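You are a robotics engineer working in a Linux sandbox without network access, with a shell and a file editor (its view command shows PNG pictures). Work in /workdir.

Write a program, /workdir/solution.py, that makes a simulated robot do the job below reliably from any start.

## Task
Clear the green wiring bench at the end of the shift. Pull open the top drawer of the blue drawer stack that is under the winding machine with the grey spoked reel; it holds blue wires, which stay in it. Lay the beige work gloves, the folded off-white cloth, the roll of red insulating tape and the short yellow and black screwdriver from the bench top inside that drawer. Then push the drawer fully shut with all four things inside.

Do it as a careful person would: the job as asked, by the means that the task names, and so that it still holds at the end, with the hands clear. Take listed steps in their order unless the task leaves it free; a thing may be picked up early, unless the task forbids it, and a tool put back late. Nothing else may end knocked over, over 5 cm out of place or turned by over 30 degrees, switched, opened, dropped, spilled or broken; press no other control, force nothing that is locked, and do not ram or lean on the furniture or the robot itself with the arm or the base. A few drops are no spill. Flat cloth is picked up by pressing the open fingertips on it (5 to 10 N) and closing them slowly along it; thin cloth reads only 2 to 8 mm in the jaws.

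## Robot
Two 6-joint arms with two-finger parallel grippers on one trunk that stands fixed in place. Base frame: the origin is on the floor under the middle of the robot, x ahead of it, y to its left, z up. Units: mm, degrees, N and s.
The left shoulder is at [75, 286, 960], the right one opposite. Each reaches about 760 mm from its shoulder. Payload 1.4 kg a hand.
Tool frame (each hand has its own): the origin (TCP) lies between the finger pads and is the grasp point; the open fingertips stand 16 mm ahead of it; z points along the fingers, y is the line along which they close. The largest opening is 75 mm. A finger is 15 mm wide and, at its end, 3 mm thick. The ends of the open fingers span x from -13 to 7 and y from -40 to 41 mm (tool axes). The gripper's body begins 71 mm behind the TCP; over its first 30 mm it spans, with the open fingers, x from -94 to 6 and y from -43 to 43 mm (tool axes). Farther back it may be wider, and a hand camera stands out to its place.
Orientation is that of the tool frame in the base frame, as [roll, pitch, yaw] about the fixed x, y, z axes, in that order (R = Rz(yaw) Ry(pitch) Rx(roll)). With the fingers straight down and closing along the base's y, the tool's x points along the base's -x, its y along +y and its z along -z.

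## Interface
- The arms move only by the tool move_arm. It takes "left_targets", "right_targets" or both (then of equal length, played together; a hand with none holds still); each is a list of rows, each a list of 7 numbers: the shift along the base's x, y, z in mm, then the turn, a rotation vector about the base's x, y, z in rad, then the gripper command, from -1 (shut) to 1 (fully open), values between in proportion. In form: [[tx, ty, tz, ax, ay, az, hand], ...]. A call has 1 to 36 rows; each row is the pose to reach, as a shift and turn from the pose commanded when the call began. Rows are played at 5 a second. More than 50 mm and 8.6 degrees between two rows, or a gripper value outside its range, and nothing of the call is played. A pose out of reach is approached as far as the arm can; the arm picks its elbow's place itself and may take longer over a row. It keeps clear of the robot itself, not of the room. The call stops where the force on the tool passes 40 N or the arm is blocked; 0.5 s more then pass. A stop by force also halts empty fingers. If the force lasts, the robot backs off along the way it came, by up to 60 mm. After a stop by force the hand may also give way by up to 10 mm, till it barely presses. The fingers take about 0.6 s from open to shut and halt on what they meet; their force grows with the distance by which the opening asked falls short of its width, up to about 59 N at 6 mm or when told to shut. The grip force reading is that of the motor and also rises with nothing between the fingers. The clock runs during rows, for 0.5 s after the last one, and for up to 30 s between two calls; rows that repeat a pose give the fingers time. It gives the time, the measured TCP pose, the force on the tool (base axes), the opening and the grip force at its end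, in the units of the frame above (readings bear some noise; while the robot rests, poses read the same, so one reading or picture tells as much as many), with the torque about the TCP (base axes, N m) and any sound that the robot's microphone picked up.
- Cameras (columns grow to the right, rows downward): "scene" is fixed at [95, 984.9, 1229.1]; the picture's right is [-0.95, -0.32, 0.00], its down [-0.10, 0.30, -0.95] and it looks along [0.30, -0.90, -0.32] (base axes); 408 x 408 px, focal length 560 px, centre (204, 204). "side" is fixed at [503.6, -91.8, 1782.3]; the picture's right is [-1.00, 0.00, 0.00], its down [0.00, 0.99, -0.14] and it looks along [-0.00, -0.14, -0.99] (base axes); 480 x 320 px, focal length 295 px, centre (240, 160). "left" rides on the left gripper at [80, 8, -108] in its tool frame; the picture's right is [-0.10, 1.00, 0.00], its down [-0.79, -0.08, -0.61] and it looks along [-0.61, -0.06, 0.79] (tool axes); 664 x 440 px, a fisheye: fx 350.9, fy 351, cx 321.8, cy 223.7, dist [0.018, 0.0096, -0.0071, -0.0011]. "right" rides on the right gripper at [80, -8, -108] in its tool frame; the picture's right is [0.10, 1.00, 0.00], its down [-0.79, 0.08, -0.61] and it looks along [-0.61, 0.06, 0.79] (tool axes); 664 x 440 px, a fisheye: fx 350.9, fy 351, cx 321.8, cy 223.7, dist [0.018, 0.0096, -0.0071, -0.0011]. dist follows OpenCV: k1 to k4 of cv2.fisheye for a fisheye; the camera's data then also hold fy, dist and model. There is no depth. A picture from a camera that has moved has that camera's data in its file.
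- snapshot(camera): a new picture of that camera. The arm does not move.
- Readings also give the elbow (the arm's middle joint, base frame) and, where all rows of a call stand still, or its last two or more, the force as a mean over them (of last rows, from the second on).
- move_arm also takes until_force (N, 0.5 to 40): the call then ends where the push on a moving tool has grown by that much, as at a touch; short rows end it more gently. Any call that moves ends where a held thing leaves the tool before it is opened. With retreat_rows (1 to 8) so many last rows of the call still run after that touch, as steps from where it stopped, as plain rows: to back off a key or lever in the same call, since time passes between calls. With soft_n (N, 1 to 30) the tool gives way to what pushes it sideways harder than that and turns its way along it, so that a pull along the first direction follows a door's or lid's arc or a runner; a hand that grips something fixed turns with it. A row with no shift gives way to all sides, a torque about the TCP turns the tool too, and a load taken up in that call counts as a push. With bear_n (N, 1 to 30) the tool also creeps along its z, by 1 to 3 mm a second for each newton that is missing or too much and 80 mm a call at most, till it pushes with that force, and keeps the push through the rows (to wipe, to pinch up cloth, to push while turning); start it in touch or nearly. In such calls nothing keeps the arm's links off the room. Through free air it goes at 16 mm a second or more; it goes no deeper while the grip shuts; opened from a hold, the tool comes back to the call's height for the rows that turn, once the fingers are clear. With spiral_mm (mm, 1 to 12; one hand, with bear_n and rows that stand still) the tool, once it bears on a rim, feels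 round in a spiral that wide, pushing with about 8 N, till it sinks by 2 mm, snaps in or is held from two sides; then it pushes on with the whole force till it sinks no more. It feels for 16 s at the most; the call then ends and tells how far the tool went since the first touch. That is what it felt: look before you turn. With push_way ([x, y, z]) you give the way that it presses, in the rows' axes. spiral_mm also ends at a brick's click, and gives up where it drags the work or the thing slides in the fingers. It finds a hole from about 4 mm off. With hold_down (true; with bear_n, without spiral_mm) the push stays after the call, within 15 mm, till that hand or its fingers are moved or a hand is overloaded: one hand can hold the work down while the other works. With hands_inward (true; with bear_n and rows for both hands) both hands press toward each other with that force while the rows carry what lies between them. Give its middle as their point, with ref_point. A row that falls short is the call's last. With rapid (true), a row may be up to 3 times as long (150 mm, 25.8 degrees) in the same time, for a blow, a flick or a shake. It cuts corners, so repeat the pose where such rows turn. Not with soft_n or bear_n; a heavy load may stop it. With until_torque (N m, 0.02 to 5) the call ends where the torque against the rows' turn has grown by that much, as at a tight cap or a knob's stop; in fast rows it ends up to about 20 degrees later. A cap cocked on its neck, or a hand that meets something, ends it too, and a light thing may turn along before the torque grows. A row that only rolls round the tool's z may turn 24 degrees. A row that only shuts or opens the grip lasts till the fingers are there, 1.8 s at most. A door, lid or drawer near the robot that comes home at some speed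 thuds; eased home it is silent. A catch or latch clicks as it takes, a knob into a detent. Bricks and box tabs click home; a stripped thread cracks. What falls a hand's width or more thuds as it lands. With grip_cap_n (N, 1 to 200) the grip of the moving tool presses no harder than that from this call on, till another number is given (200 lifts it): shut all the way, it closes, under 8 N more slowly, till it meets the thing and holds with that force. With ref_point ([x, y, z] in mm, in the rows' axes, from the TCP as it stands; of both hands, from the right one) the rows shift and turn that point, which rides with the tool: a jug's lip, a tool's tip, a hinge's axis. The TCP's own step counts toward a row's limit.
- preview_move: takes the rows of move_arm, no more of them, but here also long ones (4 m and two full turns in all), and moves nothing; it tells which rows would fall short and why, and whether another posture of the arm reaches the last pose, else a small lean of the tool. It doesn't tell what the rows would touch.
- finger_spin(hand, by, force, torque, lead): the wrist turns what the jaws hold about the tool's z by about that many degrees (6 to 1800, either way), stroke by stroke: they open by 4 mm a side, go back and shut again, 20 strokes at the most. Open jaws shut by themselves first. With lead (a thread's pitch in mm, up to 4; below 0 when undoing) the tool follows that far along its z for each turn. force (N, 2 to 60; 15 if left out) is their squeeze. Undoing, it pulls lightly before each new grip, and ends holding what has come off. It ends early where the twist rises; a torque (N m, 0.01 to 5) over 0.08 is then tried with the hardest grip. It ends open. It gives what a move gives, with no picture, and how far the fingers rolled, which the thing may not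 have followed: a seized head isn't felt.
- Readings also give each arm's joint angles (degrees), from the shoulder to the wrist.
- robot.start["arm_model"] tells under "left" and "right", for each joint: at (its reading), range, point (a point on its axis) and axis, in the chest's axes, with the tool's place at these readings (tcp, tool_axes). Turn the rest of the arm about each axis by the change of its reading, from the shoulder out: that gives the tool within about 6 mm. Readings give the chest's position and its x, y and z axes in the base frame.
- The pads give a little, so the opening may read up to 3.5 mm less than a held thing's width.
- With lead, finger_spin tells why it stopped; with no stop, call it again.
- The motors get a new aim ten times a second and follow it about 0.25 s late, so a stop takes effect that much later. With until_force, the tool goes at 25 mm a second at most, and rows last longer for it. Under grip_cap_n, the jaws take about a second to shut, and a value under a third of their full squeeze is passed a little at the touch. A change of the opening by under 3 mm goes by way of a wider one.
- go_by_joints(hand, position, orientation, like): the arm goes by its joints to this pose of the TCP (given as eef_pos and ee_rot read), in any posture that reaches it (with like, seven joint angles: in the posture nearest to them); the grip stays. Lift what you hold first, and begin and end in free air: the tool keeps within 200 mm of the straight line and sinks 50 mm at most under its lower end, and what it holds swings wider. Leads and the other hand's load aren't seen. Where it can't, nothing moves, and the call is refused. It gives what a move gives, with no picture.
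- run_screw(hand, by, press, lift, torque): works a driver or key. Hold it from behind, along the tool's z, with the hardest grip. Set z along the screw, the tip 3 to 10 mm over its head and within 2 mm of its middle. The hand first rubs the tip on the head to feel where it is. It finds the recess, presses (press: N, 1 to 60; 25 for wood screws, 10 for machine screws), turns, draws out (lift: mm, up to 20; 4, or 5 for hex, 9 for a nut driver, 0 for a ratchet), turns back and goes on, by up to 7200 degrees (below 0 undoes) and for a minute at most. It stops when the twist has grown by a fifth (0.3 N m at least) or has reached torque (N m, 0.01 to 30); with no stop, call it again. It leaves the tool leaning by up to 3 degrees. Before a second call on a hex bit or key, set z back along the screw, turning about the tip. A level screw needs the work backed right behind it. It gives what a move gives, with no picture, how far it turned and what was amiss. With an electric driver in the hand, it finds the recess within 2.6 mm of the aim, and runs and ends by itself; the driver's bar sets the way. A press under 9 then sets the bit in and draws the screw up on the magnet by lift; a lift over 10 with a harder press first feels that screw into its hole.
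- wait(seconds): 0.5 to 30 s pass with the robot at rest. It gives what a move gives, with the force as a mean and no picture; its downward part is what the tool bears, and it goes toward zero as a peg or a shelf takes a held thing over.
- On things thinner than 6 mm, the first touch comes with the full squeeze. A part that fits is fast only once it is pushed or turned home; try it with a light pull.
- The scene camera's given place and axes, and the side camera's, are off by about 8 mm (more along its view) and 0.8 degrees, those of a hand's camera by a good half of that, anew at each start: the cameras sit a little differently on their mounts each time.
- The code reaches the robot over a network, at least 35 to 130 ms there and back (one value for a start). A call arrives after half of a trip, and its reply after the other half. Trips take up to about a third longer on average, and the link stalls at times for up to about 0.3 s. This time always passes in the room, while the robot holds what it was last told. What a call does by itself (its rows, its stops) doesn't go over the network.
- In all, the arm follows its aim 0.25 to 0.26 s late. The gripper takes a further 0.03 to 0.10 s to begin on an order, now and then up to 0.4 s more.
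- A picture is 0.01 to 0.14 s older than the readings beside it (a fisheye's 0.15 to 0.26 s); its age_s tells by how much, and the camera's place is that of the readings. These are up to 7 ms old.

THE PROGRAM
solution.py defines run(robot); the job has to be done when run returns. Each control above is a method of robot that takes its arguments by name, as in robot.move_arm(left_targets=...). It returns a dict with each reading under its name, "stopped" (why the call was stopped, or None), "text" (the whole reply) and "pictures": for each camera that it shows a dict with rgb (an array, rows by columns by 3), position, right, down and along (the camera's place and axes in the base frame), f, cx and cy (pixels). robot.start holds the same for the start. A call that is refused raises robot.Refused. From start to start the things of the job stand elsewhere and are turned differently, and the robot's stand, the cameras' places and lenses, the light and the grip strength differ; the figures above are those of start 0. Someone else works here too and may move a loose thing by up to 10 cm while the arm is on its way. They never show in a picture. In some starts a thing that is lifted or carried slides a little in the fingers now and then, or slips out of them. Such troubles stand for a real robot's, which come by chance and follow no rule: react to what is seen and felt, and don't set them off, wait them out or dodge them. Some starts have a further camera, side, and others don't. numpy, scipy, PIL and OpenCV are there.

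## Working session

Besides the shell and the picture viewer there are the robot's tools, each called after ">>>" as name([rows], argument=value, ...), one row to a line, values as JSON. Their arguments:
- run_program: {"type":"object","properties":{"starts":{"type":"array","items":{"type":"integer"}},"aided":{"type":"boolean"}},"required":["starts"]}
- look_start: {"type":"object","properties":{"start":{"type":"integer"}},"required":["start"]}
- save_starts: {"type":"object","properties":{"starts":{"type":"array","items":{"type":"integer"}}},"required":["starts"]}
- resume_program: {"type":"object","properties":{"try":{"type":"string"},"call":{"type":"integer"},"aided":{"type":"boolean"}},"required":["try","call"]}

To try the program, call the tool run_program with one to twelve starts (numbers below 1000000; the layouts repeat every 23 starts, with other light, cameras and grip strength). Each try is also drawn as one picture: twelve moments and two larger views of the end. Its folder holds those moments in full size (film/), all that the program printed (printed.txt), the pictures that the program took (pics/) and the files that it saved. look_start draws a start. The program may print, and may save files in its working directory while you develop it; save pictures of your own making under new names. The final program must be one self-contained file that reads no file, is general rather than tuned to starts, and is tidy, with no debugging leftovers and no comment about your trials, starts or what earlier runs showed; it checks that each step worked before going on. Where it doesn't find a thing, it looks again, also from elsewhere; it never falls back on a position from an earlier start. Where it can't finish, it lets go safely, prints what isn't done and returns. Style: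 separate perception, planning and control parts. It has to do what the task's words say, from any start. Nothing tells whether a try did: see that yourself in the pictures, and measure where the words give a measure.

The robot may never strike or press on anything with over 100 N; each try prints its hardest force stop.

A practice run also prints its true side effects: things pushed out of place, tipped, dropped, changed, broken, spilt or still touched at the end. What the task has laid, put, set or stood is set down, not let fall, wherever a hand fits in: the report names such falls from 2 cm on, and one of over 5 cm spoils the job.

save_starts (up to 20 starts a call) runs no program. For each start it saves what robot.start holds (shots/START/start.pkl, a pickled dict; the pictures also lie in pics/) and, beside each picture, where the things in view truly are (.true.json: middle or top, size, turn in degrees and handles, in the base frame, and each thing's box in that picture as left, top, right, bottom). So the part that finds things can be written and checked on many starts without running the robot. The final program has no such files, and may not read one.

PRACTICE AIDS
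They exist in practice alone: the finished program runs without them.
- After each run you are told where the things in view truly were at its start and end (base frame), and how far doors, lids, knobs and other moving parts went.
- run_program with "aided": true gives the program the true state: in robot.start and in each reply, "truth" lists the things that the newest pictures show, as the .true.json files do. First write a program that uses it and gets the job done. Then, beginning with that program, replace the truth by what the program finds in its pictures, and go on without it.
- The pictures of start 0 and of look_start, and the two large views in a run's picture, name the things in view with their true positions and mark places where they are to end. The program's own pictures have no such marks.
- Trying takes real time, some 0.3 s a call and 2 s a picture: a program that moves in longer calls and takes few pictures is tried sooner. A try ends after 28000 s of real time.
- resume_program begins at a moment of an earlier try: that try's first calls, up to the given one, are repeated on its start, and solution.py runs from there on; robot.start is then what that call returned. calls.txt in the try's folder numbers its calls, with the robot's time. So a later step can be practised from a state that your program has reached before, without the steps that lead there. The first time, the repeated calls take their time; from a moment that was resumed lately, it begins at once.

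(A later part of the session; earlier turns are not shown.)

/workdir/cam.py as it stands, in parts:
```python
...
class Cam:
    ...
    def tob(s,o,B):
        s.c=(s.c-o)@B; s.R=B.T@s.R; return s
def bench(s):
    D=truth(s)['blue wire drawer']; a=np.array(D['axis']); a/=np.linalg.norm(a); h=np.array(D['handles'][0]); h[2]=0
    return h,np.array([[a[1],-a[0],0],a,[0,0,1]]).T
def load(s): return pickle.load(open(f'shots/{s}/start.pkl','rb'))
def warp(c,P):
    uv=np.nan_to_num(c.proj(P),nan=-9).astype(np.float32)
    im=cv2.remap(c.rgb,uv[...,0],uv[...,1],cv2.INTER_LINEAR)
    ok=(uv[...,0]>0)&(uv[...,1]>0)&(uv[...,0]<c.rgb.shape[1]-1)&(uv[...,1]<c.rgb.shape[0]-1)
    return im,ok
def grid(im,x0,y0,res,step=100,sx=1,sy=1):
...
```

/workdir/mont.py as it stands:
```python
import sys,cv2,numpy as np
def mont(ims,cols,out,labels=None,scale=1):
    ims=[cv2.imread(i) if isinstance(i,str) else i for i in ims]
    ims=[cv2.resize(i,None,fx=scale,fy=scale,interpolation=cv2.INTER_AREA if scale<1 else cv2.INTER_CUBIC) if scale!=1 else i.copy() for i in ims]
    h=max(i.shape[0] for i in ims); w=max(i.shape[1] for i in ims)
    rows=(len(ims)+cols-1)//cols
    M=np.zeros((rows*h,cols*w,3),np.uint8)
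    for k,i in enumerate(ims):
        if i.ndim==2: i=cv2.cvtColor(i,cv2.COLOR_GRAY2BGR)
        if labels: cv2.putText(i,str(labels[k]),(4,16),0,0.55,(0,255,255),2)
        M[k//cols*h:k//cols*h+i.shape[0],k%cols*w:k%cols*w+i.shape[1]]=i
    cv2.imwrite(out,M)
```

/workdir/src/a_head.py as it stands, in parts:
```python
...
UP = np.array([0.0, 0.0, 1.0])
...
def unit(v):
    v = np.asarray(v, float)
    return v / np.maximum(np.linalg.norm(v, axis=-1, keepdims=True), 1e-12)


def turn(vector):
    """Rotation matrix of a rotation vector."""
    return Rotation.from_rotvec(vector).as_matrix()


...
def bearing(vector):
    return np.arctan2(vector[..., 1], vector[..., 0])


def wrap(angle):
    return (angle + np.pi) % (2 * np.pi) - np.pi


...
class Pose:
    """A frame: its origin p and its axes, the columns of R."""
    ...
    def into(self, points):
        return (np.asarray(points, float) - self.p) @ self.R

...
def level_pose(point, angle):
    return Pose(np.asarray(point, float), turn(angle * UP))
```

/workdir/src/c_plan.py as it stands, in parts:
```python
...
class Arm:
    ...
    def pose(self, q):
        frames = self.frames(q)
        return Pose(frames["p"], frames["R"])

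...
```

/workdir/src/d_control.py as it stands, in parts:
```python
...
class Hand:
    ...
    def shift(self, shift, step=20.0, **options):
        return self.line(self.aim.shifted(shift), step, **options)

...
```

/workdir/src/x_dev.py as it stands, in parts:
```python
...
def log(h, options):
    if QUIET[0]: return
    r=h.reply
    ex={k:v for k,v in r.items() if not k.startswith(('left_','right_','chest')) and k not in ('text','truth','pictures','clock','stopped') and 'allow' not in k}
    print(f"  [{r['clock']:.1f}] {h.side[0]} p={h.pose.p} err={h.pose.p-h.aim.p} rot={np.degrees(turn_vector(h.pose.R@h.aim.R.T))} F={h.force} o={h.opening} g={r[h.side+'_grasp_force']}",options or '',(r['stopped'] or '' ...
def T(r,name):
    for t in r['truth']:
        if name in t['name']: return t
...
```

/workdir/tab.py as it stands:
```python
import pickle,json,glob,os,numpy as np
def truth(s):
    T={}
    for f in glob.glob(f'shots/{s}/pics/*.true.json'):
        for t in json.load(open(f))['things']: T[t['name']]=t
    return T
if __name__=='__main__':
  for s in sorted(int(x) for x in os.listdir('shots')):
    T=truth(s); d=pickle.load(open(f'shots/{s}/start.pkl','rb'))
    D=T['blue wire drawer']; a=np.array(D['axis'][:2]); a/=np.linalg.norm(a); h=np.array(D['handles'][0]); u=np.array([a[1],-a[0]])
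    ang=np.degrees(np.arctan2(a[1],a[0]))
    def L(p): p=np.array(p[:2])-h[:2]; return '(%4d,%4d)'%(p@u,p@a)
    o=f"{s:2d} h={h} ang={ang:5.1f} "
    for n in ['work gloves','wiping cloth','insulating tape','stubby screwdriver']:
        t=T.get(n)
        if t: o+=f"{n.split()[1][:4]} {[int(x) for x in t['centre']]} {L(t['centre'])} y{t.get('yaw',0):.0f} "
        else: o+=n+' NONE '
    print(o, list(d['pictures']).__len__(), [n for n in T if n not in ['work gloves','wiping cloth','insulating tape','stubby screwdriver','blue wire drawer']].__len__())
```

View /workdir/v/a.png

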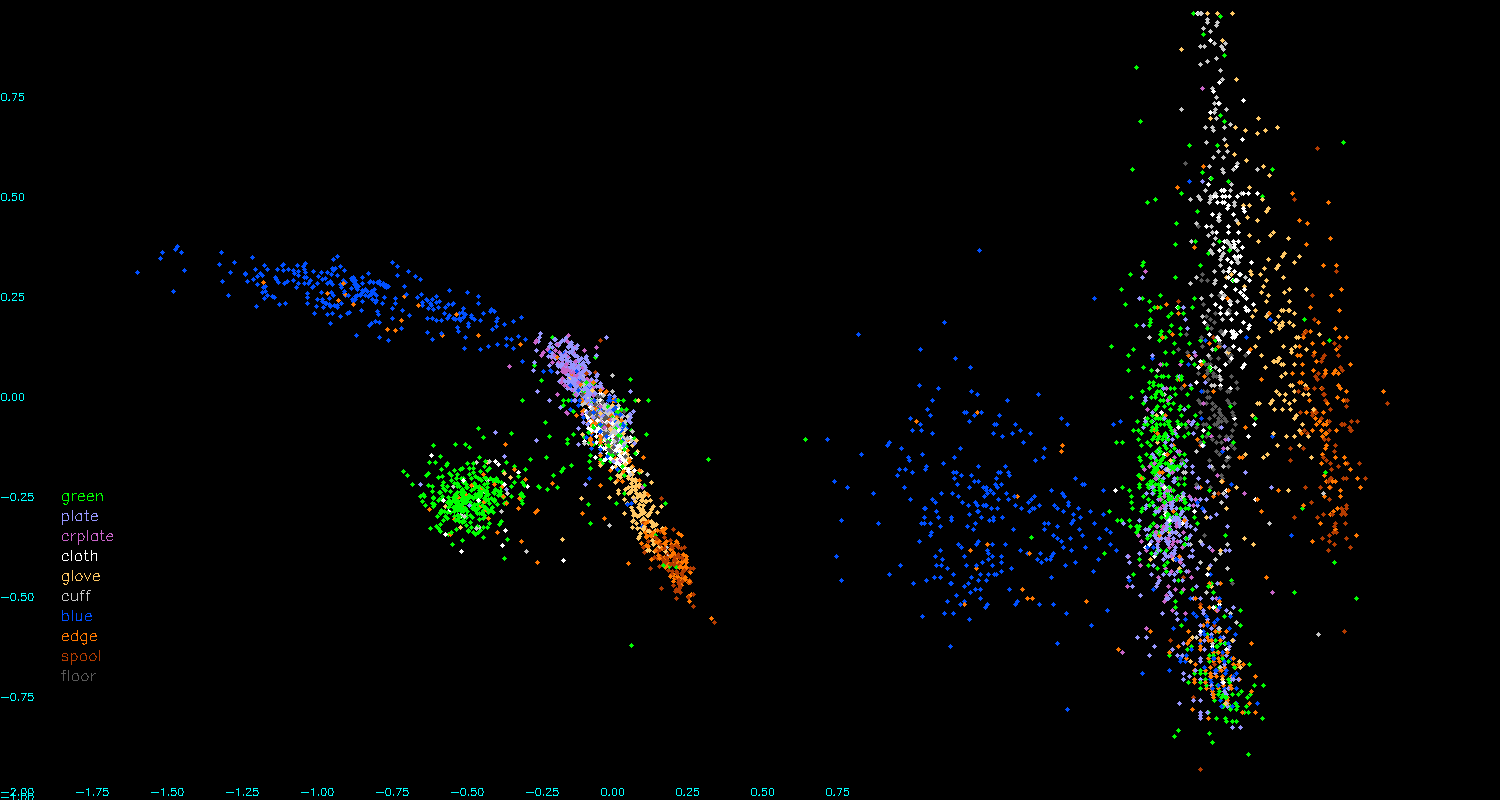

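```bash
cd /workdir; python3 -c "
from cam import *
from mont import mont
X,Z=np.meshgrid(np.arange(380,-380,-1.25),np.arange(850,50,-1.25))
P=np.stack([X,X*0-35,Z],-1)
def med(cs):
    S=[]
    for c in cs:
        im,ok=warp(c,P); im=im.astype(np.float32); im[~ok]=np.nan; S.append(im)
    M=np.nan_to_num(np.nanmedian(S,0)).astype(np.uint8)[...,::-1].copy()
    return grid(M,380,850,1.25,sx=-1,sy=-1)
R=pickle.load(open('runs/004_start0/rec.pkl','rb'))
mont([med([Cam(load(s)['pictures']['scene']).tob(*bench(s)) for s in [0,7,13,14,16,17,19,23,27,29,33,39,38,25]]),med([Cam(load(12)['pictures']['left']).tob(*bench(12))]),med([Cam(R[0]['pic']).tob(*bench(0))])],3,'v/a.png')
" 2>/dev/null
```

```text
(no output)
```

View /workdir/v/a.png

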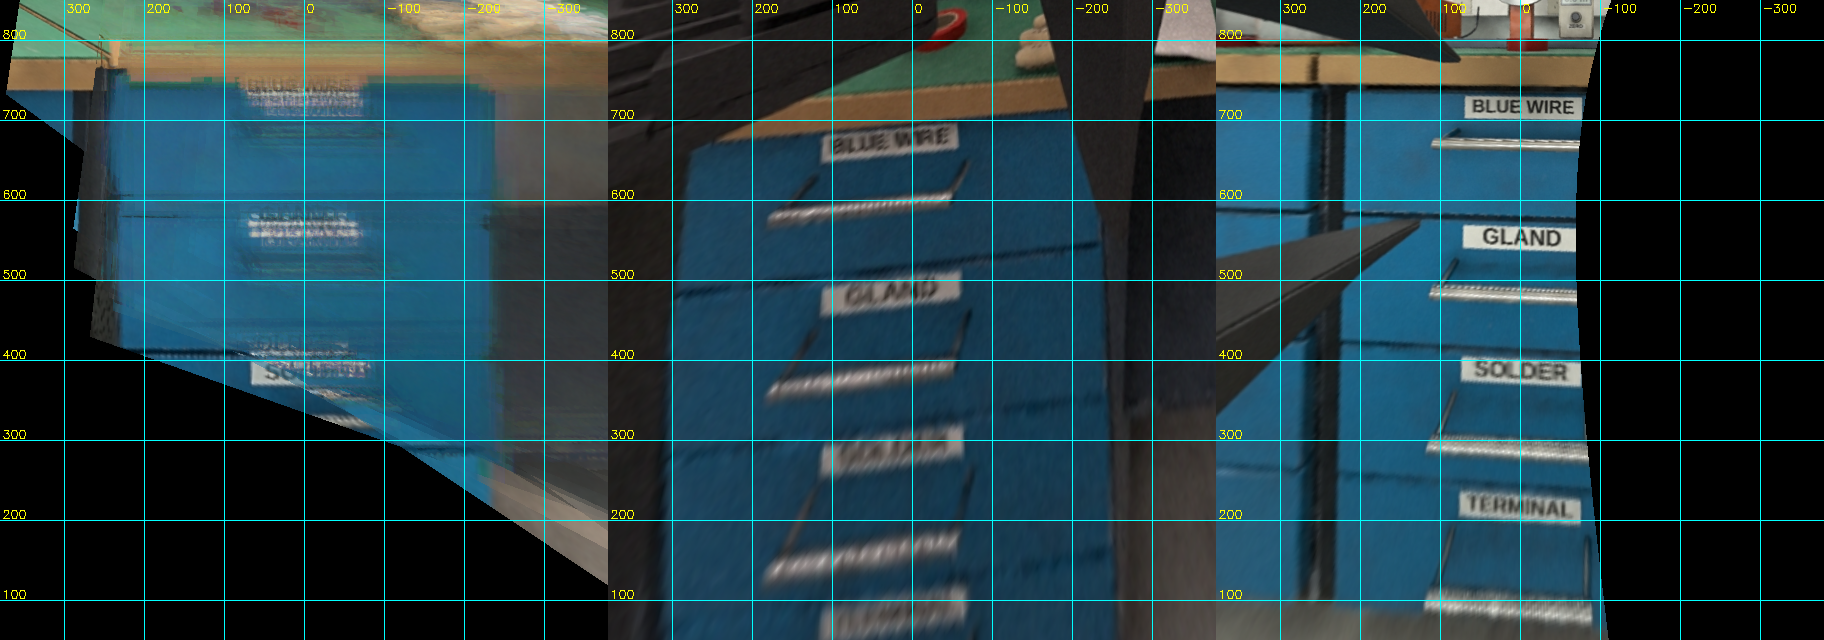

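```bash
cd /workdir; cat > src/b1_picture.py <<'E'
# =============================================================================
# Perception: pictures
# =============================================================================

def ramp(value, zero, one):
    return np.clip((value - zero) / (one - zero), 0, 1)


def sample(image, pixels, outside=0.0):
    """Values of an image at pixels (column, row) of any array shape."""
    flat = np.nan_to_num(pixels.reshape(-1, 2), nan=-9.0)
    values = ndimage.map_coordinates(image, flat.T[::-1], order=1, cval=outside)
    return values.reshape(pixels.shape[:-1])


class Picture:
    """A picture with its lens, its place in the base frame and its colour maps.

    The place starts as the given one; align() corrects it. For a hand's camera,
    tool is the tool's pose as read when the picture was taken.
    """

    def __init__(self, data, tool=None):
        axes = Rotation.from_matrix(np.array([data["right"], data["down"], data["along"]]).T)
        self.given = Pose(np.array(data["position"], float), axes.as_matrix())
        self.pose = self.given
        self.tool = tool
        self.error = np.zeros(6)
        self.focal = np.array([data["f"], data.get("fy", data["f"])])
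        self.middle = np.array([data["cx"], data["cy"]]) - 0.5
        self.bend = np.r_[np.array(data["dist"])[::-1], 1.0] if "dist" in data else None
        self.rgb = np.asarray(data["rgb"])
        self.maps = self.colour_maps()

    def colour_maps(self):
        """How much each pixel looks like each material, from 0 to 1."""
        rgb = cv2.GaussianBlur(self.rgb.astype(np.float32), (0, 0), 0.8) + 4
        x, y = np.log(rgb[..., 0] / rgb[..., 1]), np.log(rgb[..., 2] / rgb[..., 1])
        cast = np.array([0.0, -0.04])
        for reach in (0.16, 0.1, 0.07):
            grey = (np.hypot(x - cast[0], y - cast[1]) < reach) & (rgb[..., 1] > 25) & (rgb.max(-1) < 245)
            if grey.sum() > 500:
                cast = np.array([np.median(x[grey]), np.median(y[grey])])
        x, y = x - cast[0], y - cast[1] - 0.04
        self.light = rgb[..., 1]
        return {
            "green": ramp(x, -0.14, -0.30) * ramp(y, -0.02, -0.14),
            "blue": ramp(x, -0.25, -0.50) * ramp(y, 0.06, 0.16),
            "wood": ramp(x - y, 0.22, 0.48) * ramp(x, -0.05, 0.05) * ramp(x, 0.55, 0.40) * ramp(y, -0.85, -0.65),
            "beige": ramp(x - y, 0.18, 0.28) * ramp(x, -0.08, 0.0) * ramp(x, 0.40, 0.28) * ramp(y, -0.70, -0.55),
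            "red": ramp(x, 0.45, 0.75) * ramp(y, -0.50, -0.30),
            "yellow": ramp(y, -0.50, -0.75) * ramp(x, -0.20, -0.05) * ramp(x, 0.36, 0.26),
        }

    def placed(self, error):
        """The camera's pose after a turn about the TCP (or itself) and a shift."""
        pivot = self.given.p if self.tool is None else self.tool.p
        swing = turn(error[:3])
        return Pose(pivot + swing @ (self.given.p - pivot) + error[3:], swing @ self.given.R)

    def project(self, points, pose=None):
        """Pixels of points in the base frame; nan for those behind the lens."""
        seen = (pose or self.pose).into(points)
        if self.bend is None:
            plane = seen[..., :2] / np.where(seen[..., 2:] > 1, seen[..., 2:], np.nan)
        else:
            radius = np.linalg.norm(seen[..., :2], axis=-1, keepdims=True) + 1e-9
            angle = np.arctan2(radius, seen[..., 2:])
            angle = np.where(angle < 1.3, angle, np.nan)
            plane = seen[..., :2] / radius * angle * np.polyval(self.bend, angle ** 2)
        return plane * self.focal + self.middle

    def rays(self, pixels):
        plane = (np.asarray(pixels, float) - self.middle) / self.focal
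        if self.bend is None:
            return unit(np.concatenate([plane, np.ones_like(plane[..., :1])], -1)) @ self.pose.R.T
        radius = np.linalg.norm(plane, axis=-1, keepdims=True) + 1e-12
        angle = radius
        for _ in range(8):
            angle = radius / np.polyval(self.bend, angle ** 2)
        return np.concatenate([plane / radius * np.sin(angle), np.cos(angle)], -1) @ self.pose.R.T

    def on_level(self, pixels, height):
        """Where the rays through pixels meet a level plane."""
        rays = self.rays(pixels)
        return self.pose.p + rays * (height - self.pose.p[2]) / np.minimum(rays[..., 2:], -1e-3)

    def shows(self, pixels, border=2):
        height, width = self.light.shape
        return np.all((pixels >= border) & (pixels < np.array([width, height]) - 1 - border), -1)


E
cat > src/b2_bench.py <<'E'
# =============================================================================
# Perception: the bench, from the edges of its fixed parts
# =============================================================================

DIM = dict(edge=-20.0, under=762.0, front=-38.0, half=230.0, top=752.0, pitch=165.0, lab_half=70.0, lab_top=748.0,
           lab_low=718.0, p_right=-345.0, p_left=222.0, p_front=-200.0, p_back=-440.0, p_top=820.0,
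           c_left=-578.0, c_right=-785.0, c_front=-140.0, c_back=-440.0, c_top=838.0, s_x=-228.0, s_y=-252.0, s_z=1000.0, s_r=110.0)


def fixed_edges(drawn):
    """Points on the borders between materials, in the bench frame.

    Each comes with the normal of the face that it borders, the way out of that
    face, the step to the edge that shows instead from the outer side, and the
    material that is inside (or, with a sign of -1, outside).
    """
    D = DIM
    X, Y, Z = np.eye(3)
    edges = []

    def line(a, b, face, out, material, sign=1, step=(0, 0, 0), spacing=12):
        count = int(np.linalg.norm(np.subtract(b, a)) / spacing) + 1 if not COUNTS.get('fix') else COUNTS['list'][len(lines)]
        lines.append(count)
        for part in (np.arange(count) + 0.5) / count:
            edges.append((np.add(a, part * np.subtract(b, a)), face, out, step, material, sign))
    lines = []
    line((-900, D['edge'], 800), (240, D['edge'], 800), Z, Y, "green")
    line((-900, D['edge'], D['under']), (240, D['edge'], D['under']), Y, -Z, "wood", spacing=24)
    for left, right, back, front, top in ((D['p_left'], D['p_right'], D['p_back'], D['p_front'], D['p_top']),
                                          (D['c_left'], D['c_right'], D['c_back'], D['c_front'], D['c_top'])):
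        foot = (0, 0, 800 - top)
        line((left, front, top), (right, front, top), Z, Y, "green", -1, foot)
        line((left, front, top), (left, back + 100, top), Z, X, "green", -1, foot, 8)
        line((right, front, top), (right, back + 100, top), Z, -X, "green", -1, foot, 8)
    for level in range(1 if drawn else 4):
        y, drop = D['front'] + drawn, level * D['pitch']
        for side in (-1, 1):
            x = side * D['half']
            line((x, y, D['top'] - drop - 10), (x, y, D['top'] - drop - 150), Y, side * X, "blue", 1, (0, -18, 0))
            x = side * D['lab_half']
            line((x, y, D['lab_top'] - drop - 4), (x, y, D['lab_low'] - drop + 4), Y, side * X, "blue", -1, spacing=6)
        for z, out in ((D['lab_top'], Z), (D['lab_low'], -Z)):
            line((-64, y, z - drop), (64, y, z - drop), Y, out, "blue", -1)
    for angle in np.arange(0, 2 * np.pi, 0.15):
        out = np.cos(angle) * X + np.sin(angle) * Z
        edges.append(((D['s_x'], D['s_y'], D['s_z']) + D['s_r'] * out, Y, out, (0, 0, 0), "wood", 1))
    COUNTS['list'] = lines
    return [np.array(column) for column in zip(*edges)]
COUNTS = {}

def guess_bench(pictures):
    """The bench's pose to a few centimetres, by trying all against patches of colour."""
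    def patch(xs, ys, zs, material, sign):
        return np.array(list(itertools.product(xs, ys, zs)), float), material, sign

    along = np.arange(-800, 250, 100)
    patches = [patch(along, [-50, -110], [800], "green", 1), patch(along, [10, 50], [800], "green", -1),
               patch([-300, -200, -100, 0, 100, 190, -620, -720], [-225], [820], "green", -1),
               patch([-400, -470, -540], [-190, -420], [800], "green", 1),
               patch([-190, -120, 120, 190], [-38], [700, 600, 500], "blue", 1),
               patch([-270, -350, -450], [-38], [700, 600, 500], "blue", -1),
               patch([-290, -228, -166], [-252], [940, 1000, 1060], "wood", 1)]
    maps = [{name: cv2.GaussianBlur(picture.maps[name], (0, 0), 2 if picture.tool is None else 8)
             for name in ("green", "blue", "wood")} for picture in pictures]

    def scores(places):
        total = np.zeros(len(places))
        cos, sin = np.cos(places[:, 2:]), np.sin(places[:, 2:])
        for points, material, sign in patches:
            x, y, z = points.T
            world = np.stack([places[:, :1] + cos * x - sin * y, places[:, 1:2] + sin * x + cos * y, z + 0 * cos], -1)
            for picture, colours in zip(pictures, maps):
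                seen = sample(colours[material], picture.project(world), 0.0)
                total += sign * seen.sum(1) * (1.0 if picture.tool is None else 0.5)
        return total

    places = np.array(list(itertools.product(np.arange(100, 900, 50), np.arange(-700, 701, 50),
                                             np.radians(np.arange(-20, 201, 7.5)))))
    in_front = np.sin(places[:, 2]) * places[:, 0] - np.cos(places[:, 2]) * places[:, 1]
    places = places[(in_front > 200) & (np.hypot(places[:, 0], places[:, 1]) < 950)]
    around = np.array(list(itertools.product((-1, 0, 1), repeat=3)))
    for keep, scale in ((40, 0.5), (10, 0.25), (4, 0.12), (1, 0.0)):
        places = places[np.argsort(-scores(places))[:keep]]
        places = np.unique((places[:, None] + around * scale * np.array([50, 50, 0.13])).reshape(-1, 3), axis=0)
    return level_pose([*places[0, :2], 0], places[0, 2])


def edge_responses(picture, bench, edges, reach):
    """The edge points in view, their normals in the picture, and how much
    like the expected border the picture looks at each offset along these."""
    points, faces, outs, steps, materials, signs = edges
    view = bench.into(picture.pose.p) - points
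    points = points + steps * (np.sum(view * outs, 1) > 0)[:, None]
    world = bench.out(points)
    pixels = picture.project(world)
    along = unit(picture.project(bench.out(points + np.cross(faces, outs))) - pixels)
    normals = np.stack([along[:, 1], -along[:, 0]], 1)
    normals *= np.sign(np.sum((picture.project(bench.out(points + outs)) - pixels) * normals, 1))[:, None]
    keep = np.flatnonzero(picture.shows(pixels) & (np.sum(unit(view) * faces, 1) > 0.08))
    offsets = np.arange(-reach - 3, reach + 3.1)
    profiles = np.zeros((len(keep), len(offsets)))
    for material in set(materials[keep]):
        mine = materials[keep] == material
        spots = pixels[keep[mine], None] + offsets[:, None] * normals[keep[mine], None]
        profiles[mine] = sample(picture.maps[material], spots, np.nan) * signs[keep[mine], None]
    kernel = np.array([0.25, 0.35, 0.4, 0, -0.4, -0.35, -0.25])
    responses = np.nan_to_num(ndimage.correlate1d(profiles, kernel, axis=1)[:, 3:-3]).clip(0)
    return points[keep], pixels[keep], normals[keep], responses, keep


def nudged(bench, change):
    return level_pose(bench.p + [*change[:2], 0], bearing(bench.R[:, 0]) + change[2])


def edge_jacobian(picture, bench, points, pixels, normals):
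    """How the edge points move along their normals with the bench's pose and the camera's error."""
    steps = np.array([0.5, 0.5, 1e-3, 1e-3, 1e-3, 1e-3, 0.5, 0.5, 0.5])
    moved = [picture.project(nudged(bench, step[:3]).out(points), picture.placed(picture.error + step[3:]))
             for step in np.diag(steps)]
    return np.nan_to_num(np.sum((np.array(moved) - pixels) * normals, -1).T / steps)


def align(pictures, bench, drawn=0.0, bench_known=True):
    """Correct the cameras' poses, and the bench's, until the fixed edges fit the pictures.

    Returns the bench's pose. Each picture gets the number of edge points that fit.
    """
    edges = fixed_edges(drawn)
    for picture in pictures:
        points, pixels, normals, responses, _ = edge_responses(picture, bench, edges, 70)
        turns = np.radians(np.array(list(itertools.product(np.arange(-8, 8.1, 1.0), repeat=3))))
        turns *= 1.0 if picture.tool is not None else 0.5
        shifts = turns @ edge_jacobian(picture, bench, points, pixels, normals)[:, 3:6].T
        blurred = ndimage.gaussian_filter1d(responses, 4.0 if picture.tool is not None else 2.5, axis=1)
        votes = blurred[np.arange(len(points)), np.clip(np.rint(shifts).astype(int) + 70, 0, 140)].sum(1)
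        best = np.argmax(votes * np.exp(-np.sum(turns ** 2, 1) / 0.08))
        picture.error = picture.error + np.r_[turns[best], 0, 0, 0]
        picture.pose = picture.placed(picture.error)
    for reach in (16, 12, 9, 6, 4, 3, 3):
        size = 3 + 6 * len(pictures)
        normal, pull = np.zeros((size, size)), np.zeros(size)
        normal[:3, :3] = np.diag(np.array([100.0, 100.0, 0.3]) ** -2) * (1e12 if bench_known else 1)
        for index, picture in enumerate(pictures):
            points, pixels, normals, responses, keep = edge_responses(picture, bench, edges, reach)
            offsets = np.arange(-reach, reach + 1)
            peak = np.argmax(responses * np.exp(-0.5 * (offsets / reach) ** 2), 1)
            near = responses ** 2 * (np.abs(offsets - offsets[peak, None]) <= 2)
            misses = near @ offsets / (near.sum(1) + 1e-9)
            strong = responses[np.arange(len(peak)), peak] > 0.4
            weights = strong / (1 + (2.5 * misses / reach) ** 2) ** 2 / 2.5 ** 2
            picture.fit = int(np.sum(strong & (np.abs(misses) < 1.5)))
            picture.dbg = keep, pixels + misses[:, None] * normals, normals, weights, pixels
            jacobian = edge_jacobian(picture, bench, points, pixels, normals)
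            mine = np.r_[0:3, 3 + 6 * index:9 + 6 * index]
            normal[np.ix_(mine, mine)] += jacobian.T @ (jacobian * weights[:, None])
            pull[mine] += jacobian.T @ (weights * misses)
            spread = np.repeat([0.015, 9.0] if picture.tool is None else [0.05, 5.0], 3)
            normal[mine[3:], mine[3:]] += spread ** -2
            pull[mine[3:]] -= picture.error * spread ** -2
        change = np.linalg.solve(normal, pull)
        bench = nudged(bench, change[:3])
        for picture, own in zip(pictures, change[3:].reshape(-1, 6)):
            picture.error = picture.error + own
            picture.pose = picture.placed(picture.error)
    return bench


E
cat > dv.py <<'E'
import glob,os
for f in ['a_head','b1_picture','b2_bench','b3_things','c_plan']:
    if os.path.exists(f'/workdir/src/{f}.py'): exec(open(f'/workdir/src/{f}.py').read())
import pickle,time,json
from tab import truth
from mont import mont
np.set_printoptions(precision=1,suppress=True,linewidth=180)
def load(s): return pickle.load(open(f'/workdir/shots/{s}/start.pkl','rb'))
def tb(D):
    a=unit(D['axis']); h=np.array(D['handles'][0])-a*D['now']; h[2]=0
    return Pose(h,np.array([[a[1],-a[0],0],a,UP]).T)
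def tbench(s): return tb(truth(s%23)['blue wire drawer'])
def tool(d,h): return Pose(np.array(d[h+'_eef_pos']),Rotation.from_euler('xyz',d[h+'_ee_rot'],degrees=True).as_matrix()) if h in('left','right') else None
def pics(s):
    d=load(s); return {n:Picture(p,tool(d,n)) for n,p in d['pictures'].items()}
def dbg(p):
    im=p.rgb[...,::-1].copy()
    k,m,n,w,px=p.dbg
    for q,ww in zip(px,w): cv2.circle(im,tuple(np.rint(q).astype(int)),1,(0,255,255) if ww>0.05 else (0,0,255),-1)
    return im
def benerr(b,t): return np.r_[t.into(b.p)[:2],np.degrees(wrap(bearing(b.R[:,0])-bearing(t.R[:,0])))]
E
cat > t4.py <<'E'
from dv import *
ims=[]
for s in range(40):
    P=pics(s); t=tbench(s); t0=time.time()
    use=[P[n] for n in ('scene','left','right')]
    g=guess_bench(use); t1=time.time()
    b=align(use,g,bench_known=False)
    print(s,benerr(g,t),benerr(b,t),[p.fit for p in use],np.degrees(P['left'].error[:3]),P['left'].error[3:],np.degrees(P['right'].error[:3]),P['right'].error[3:],'%.1f %.1f'%(t1-t0,time.time()-t1))
    if s in (0,2,8): ims+=[dbg(p) for p in use]
mont(ims,3,'v/a.png')
E
python3 t4.py
```

```text
0 [-37.5  29.    0.6] [-5.3 12.9  2.2] [267, 224, 197] [-0.8 -2.2  2.9] [ 2.  -5.4  3.7] [ 2.2 -1.5 -1.6] [-3.3  5.5 -2.8] 1.2 0.9
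1 [-23.7  -1.1   0.6] [-19.9   9.2   0.6] [294, 193, 143] [ 1.1 -1.8 -2.8] [ 5.1 -1.2 -0.3] [-3.4  4.5  1.6] [-5.6 -3.   3.8] 0.7 0.6
2 [-2.5 -0.5 -0.4] [-7.  10.4 -0.2] [283, 235, 251] [-2.2  0.1  0.8] [ 3.2 -6.5 -9.6] [ 2.8 -2.4  1. ] [-3.7  8.3 -9.7] 0.7 0.5
3 [-24.7 -10.6   0.6] [-8.7  2.5  1.1] [283, 212, 98] [ 4.  -0.2  0.1] [  7.2  -0.2 -15.1] [-3.  -1.2  1.5] [-6.3 -2.   2.1] 0.8 0.7
4 [-23.3   2.8  -0.3] [-10.    7.1   0.8] [262, 184, 166] [ 1.1  2.1 -3.5] [ 3.3  1.2 -3.5] [-0.1  1.5  1.8] [-4.5 -4.2  4.5] 0.8 0.7
5 [-41.  -32.5   1.5] [-12.8   3.9   0.9] [266, 199, 98] [1.2 4.3 0.9] [ 2.8  1.5 -4.3] [ 1.3  0.1 -1.8] [-1.6 -0.9 -1.1] 1.0 1.0
6 [ 2.5 12.4  1.6] [ 3.6 11.1  1. ] [297, 260, 191] [-1.3 -1.9 -3.7] [ 4.7  0.8 -9.4] [-2.7 -0.   2.8] [-3.6 -2.3 -3.2] 0.8 0.5
7 [-32.2  20.2   3.4] [-6.9  6.   1. ] [279, 189, 150] [-2.   1.2 -1.9] [ 1.9 -0.2  1. ] [ 0.2 -0.1  1.3] [-1.9 -1.   1.4] 0.8 1.1
8 [-15.2  16.6   1.5] [4.5 7.7 0.3] [310, 179, 175] [-0.4  1.7  3.5] [ 1.5 -3.3 -6.9] [-0.3  0.8 -2. ] [-2.3  1.5 -5.2] 0.8 1.6
9 [-15.2  -5.3  -1.3] [-5.2  2.7  0.7] [320, 204, 213] [ 0.5 -1.8 -1.9] [7.7 1.3 3.2] [0.5 1.4 1.8] [-5.8  0.3  2. ] 1.0 0.7
10 [-23.7  20.2   2.5] [-24.    4.7   0.5] [239, 172, 126] [ 5.6  3.9 -0.1] [  1.4   4.6 -13. ] [-0.6  1.2 -4.6] [ 0.2 -4.6  7.4] 1.0 0.6
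11 [-24.    3.5   0.6] [-16.4   7.8   0.2] [316, 203, 175] [ 3.9 -1.8 -3.7] [ 0.8  1.  -4.6] [-2.3  2.5  1.3] [ 0.7  0.1 -3.1] 0.8 0.5
12 [-4.2  6.4  1.5] [-5.2  6.   0.7] [263, 237, 163] [-0.4 -3.4 -2.8] [ 6.3  0.3 -4.6] [-0.2 -1.2  4. ] [-3.9  0.7 -0.9] 0.8 1.1
13 [-32.2 -15.2   1.5] [-8.3 -0.2  1.1] [270, 195, 124] [ 2.4  2.  -1.2] [ 2.1  1.1 -2.4] [ 1.2 -0.9  1.9] [-2.2  0.3  7.5] 0.9 0.6
14 [-54.4 -46.    4.4] [-7.2  4.5  1. ] [282, 189, 131] [1.7 2.8 3.3] [ 4.4  5.5 -3.1] [-2.4 -0.3  1.6] [-2.8 -2.7  3.5] 0.8 1.0
15 [-40.  -13.    0.6] [-3.3  6.   0. ] [235, 210, 249] [-0.1  1.1 -1.2] [ 3.1 -6.9 -5.2] [-4.2  0.2  4.2] [-2.6  5.2  1.2] 0.8 1.0
16 [-6.  29.3  0.6] [-5.5  6.8  0.7] [240, 196, 89] [ 1.4  2.9 -0.4] [ 2.6  2.5 -3.7] [-1.4  1.  -3. ] [-2.9 -0.7 -2.8] 1.0 0.4
17 [-14.8   2.8   1.6] [-7.8  6.3  1.1] [241, 179, 131] [2.4 1.2 1.7] [3.  3.6 0.4] [-0.4  1.4 -1. ] [-2.4 -2.4  1.2] 1.0 1.0
18 [10.  12.5  0.6] [-13.7  -2.5  -0. ] [256, 247, 261] [-0.5 -1.6  0.6] [-0.7 -2.7 -0. ] [-0.2 -2.  -3. ] [ 0.2  8.6 -0.7] 0.9 0.7
19 [-24.7 -10.6   2.5] [-9.4  8.   0.5] [312, 215, 136] [ 0.  -0.6  0.1] [ 6.1  1.3 -2.2] [-1.3  2.4  2.4] [-5.4 -2.4  3.7] 0.8 0.5
20 [-7.8  0.7  0.6] [-7.8  4.3  0.3] [322, 190, 180] [-1.2  0.8 -0.8] [ 3.9 -4.1 -2.6] [-0.5 -1.6 -0.3] [-2.5  1.6 -2.9] 0.8 1.1
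21 [-18.7  15.9   2.5] [-8.2 14.5  1.7] [176, 215, 141] [ 1.5 -0.9 -0.3] [  4.3   3.  -14. ] [-1.4  0.9  1.7] [-3.5 -2.6  5. ] 0.8 0.5
22 [-5.7 11.3 -2.2] [0.5 7.9 0.3] [262, 212, 157] [2.4 0.2 4.6] [ 2.1  3.8 -9.7] [-2.  -0.5  3.1] [-3.  -3.7 -2. ] 1.1 0.6
23 [-20.2  11.7   3.5] [2.8 7.  1.4] [253, 209, 126] [-0.9 -1.4  2.2] [ 3.7 -3.2  4.9] [ 2.8 -2.8 -3.2] [-2.   0.5  4.8] 0.8 0.6
24 [-6.   8.1  0.6] [-14.3  12.9   0.3] [265, 239, 133] [ 0.3 -1.7 -2.6] [  5.5   1.1 -16.2] [-3.3  3.2  1.2] [-6.2 -5.1  4.2] 0.8 0.6
25 [-40.   -6.5   1.5] [-15.8   3.3   0.8] [272, 225, 274] [0.4 0.9 0.8] [ 5.5 -2.3 -6.1] [ 1.7 -3.4  1.3] [-5.3  5.2 -1. ] 0.9 1.0
26 [-20.5  -6.4   1.6] [-11.   12.2   0.8] [268, 221, 59] [ 3.7 -1.5 -0.8] [  3.5   2.5 -10. ] [-2.1  0.7  0. ] [-2.2 -2.8  0.8] 0.9 0.9
27 [-6.  29.3 -0.3] [-14.1   8.4  -0.2] [239, 212, 86] [ 1.6  2.  -3.5] [  3.3   3.7 -12.1] [ 0.4  2.5 -0.4] [-2.2  0.1 -0.9] 0.9 0.5
28 [-19.4  15.9  -0.3] [-9.2 -0.   0.6] [289, 187, 128] [1.7 3.8 0.4] [4.3 3.  0.9] [ 1.1  1.2 -2. ] [-4.5 -3.6  3.4] 1.0 1.8
29 [-2.1 -9.9  1.5] [7.9 8.9 1.4] [290, 242, 111] [-1.2 -2.7 -3.8] [ 6.9  0.4 -4.3] [-1.6  0.8  2.7] [-5.  -1.3 -0.7] 1.0 0.6
30 [ 3.2  2.5 -0.3] [-7.6  3.5  0.3] [255, 205, 112] [-1.6  2.  -1.8] [ 2.7 -0.3 -4.7] [0.6 0.7 0.9] [-2.4 -0.4 -2.1] 1.0 0.7
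31 [-32.5   7.8   2.5] [-6.7  8.1  1.1] [238, 193, 163] [2.3 0.9 3.5] [ 2.4  1.9 -7. ] [-1.5  0.8 -1.9] [-3.  -0.6 -2.2] 0.9 0.5
32 [-24.4   3.9   1.5] [-16.5   7.5   0.9] [318, 232, 152] [ 0.1 -1.1 -2.5] [ 5.4 -0.8 -3. ] [-0.3  1.6  1.5] [-4.4 -1.  -0.1] 0.8 1.1
33 [-14.8  29.    4.4] [-18.3   5.2   1.6] [249, 197, 116] [6.2 4.2 0.8] [ 4.   6.4 -9.9] [-1.  -0.9 -1.4] [-2.4 -4.7  6.7] 0.8 0.7
34 [-19.8  -9.9   1.5] [-13.2  -1.6   0.9] [299, 192, 185] [ 3.6 -1.6 -4.2] [4.2 1.3 4.4] [-2.3  2.7  1.5] [-2.2  0.   6.2] 0.8 1.0
35 [-3.9 15.2 -0.4] [-13.2   3.7  -0.1] [258, 229, 192] [-1.5 -2.  -4.3] [ 2.7 -4.8 -3.9] [ 0.1 -0.9  3. ] [-4.   2.9 -2.4] 0.9 1.2
36 [-32.5  -6.4  -0.4] [-12.2   6.1   1.1] [260, 205, 118] [ 2.1  1.8 -1.4] [  5.8   0.1 -11.8] [ 0.6 -1.9  3.4] [-6.   0.3 -3.6] 0.9 1.6
37 [-27.9  25.1   3.5] [-16.    4.2   0.4] [234, 169, 121] [1.3 3.3 2.7] [ 0.1  3.6 -1.2] [-2.4  1.9  0.3] [ 0.4 -1.4 -0.9] 0.8 0.5
38 [ 4.  -6.5 -2.1] [-13.4   5.5   0.4] [271, 247, 256] [ 1.6  0.6 -1. ] [-1.   0.2 -6.7] [-3.8  0.8  3.8] [0.6 1.8 0.1] 0.7 0.9
39 [-27.9  25.1   3.5] [-14.   11.1   0.9] [230, 191, 127] [1.1 3.6 0.1] [ 2.5  2.3 -5. ] [-0.4  1.8 -3.5] [-1.6 -2.1 -1.9] 0.7 0.5
```

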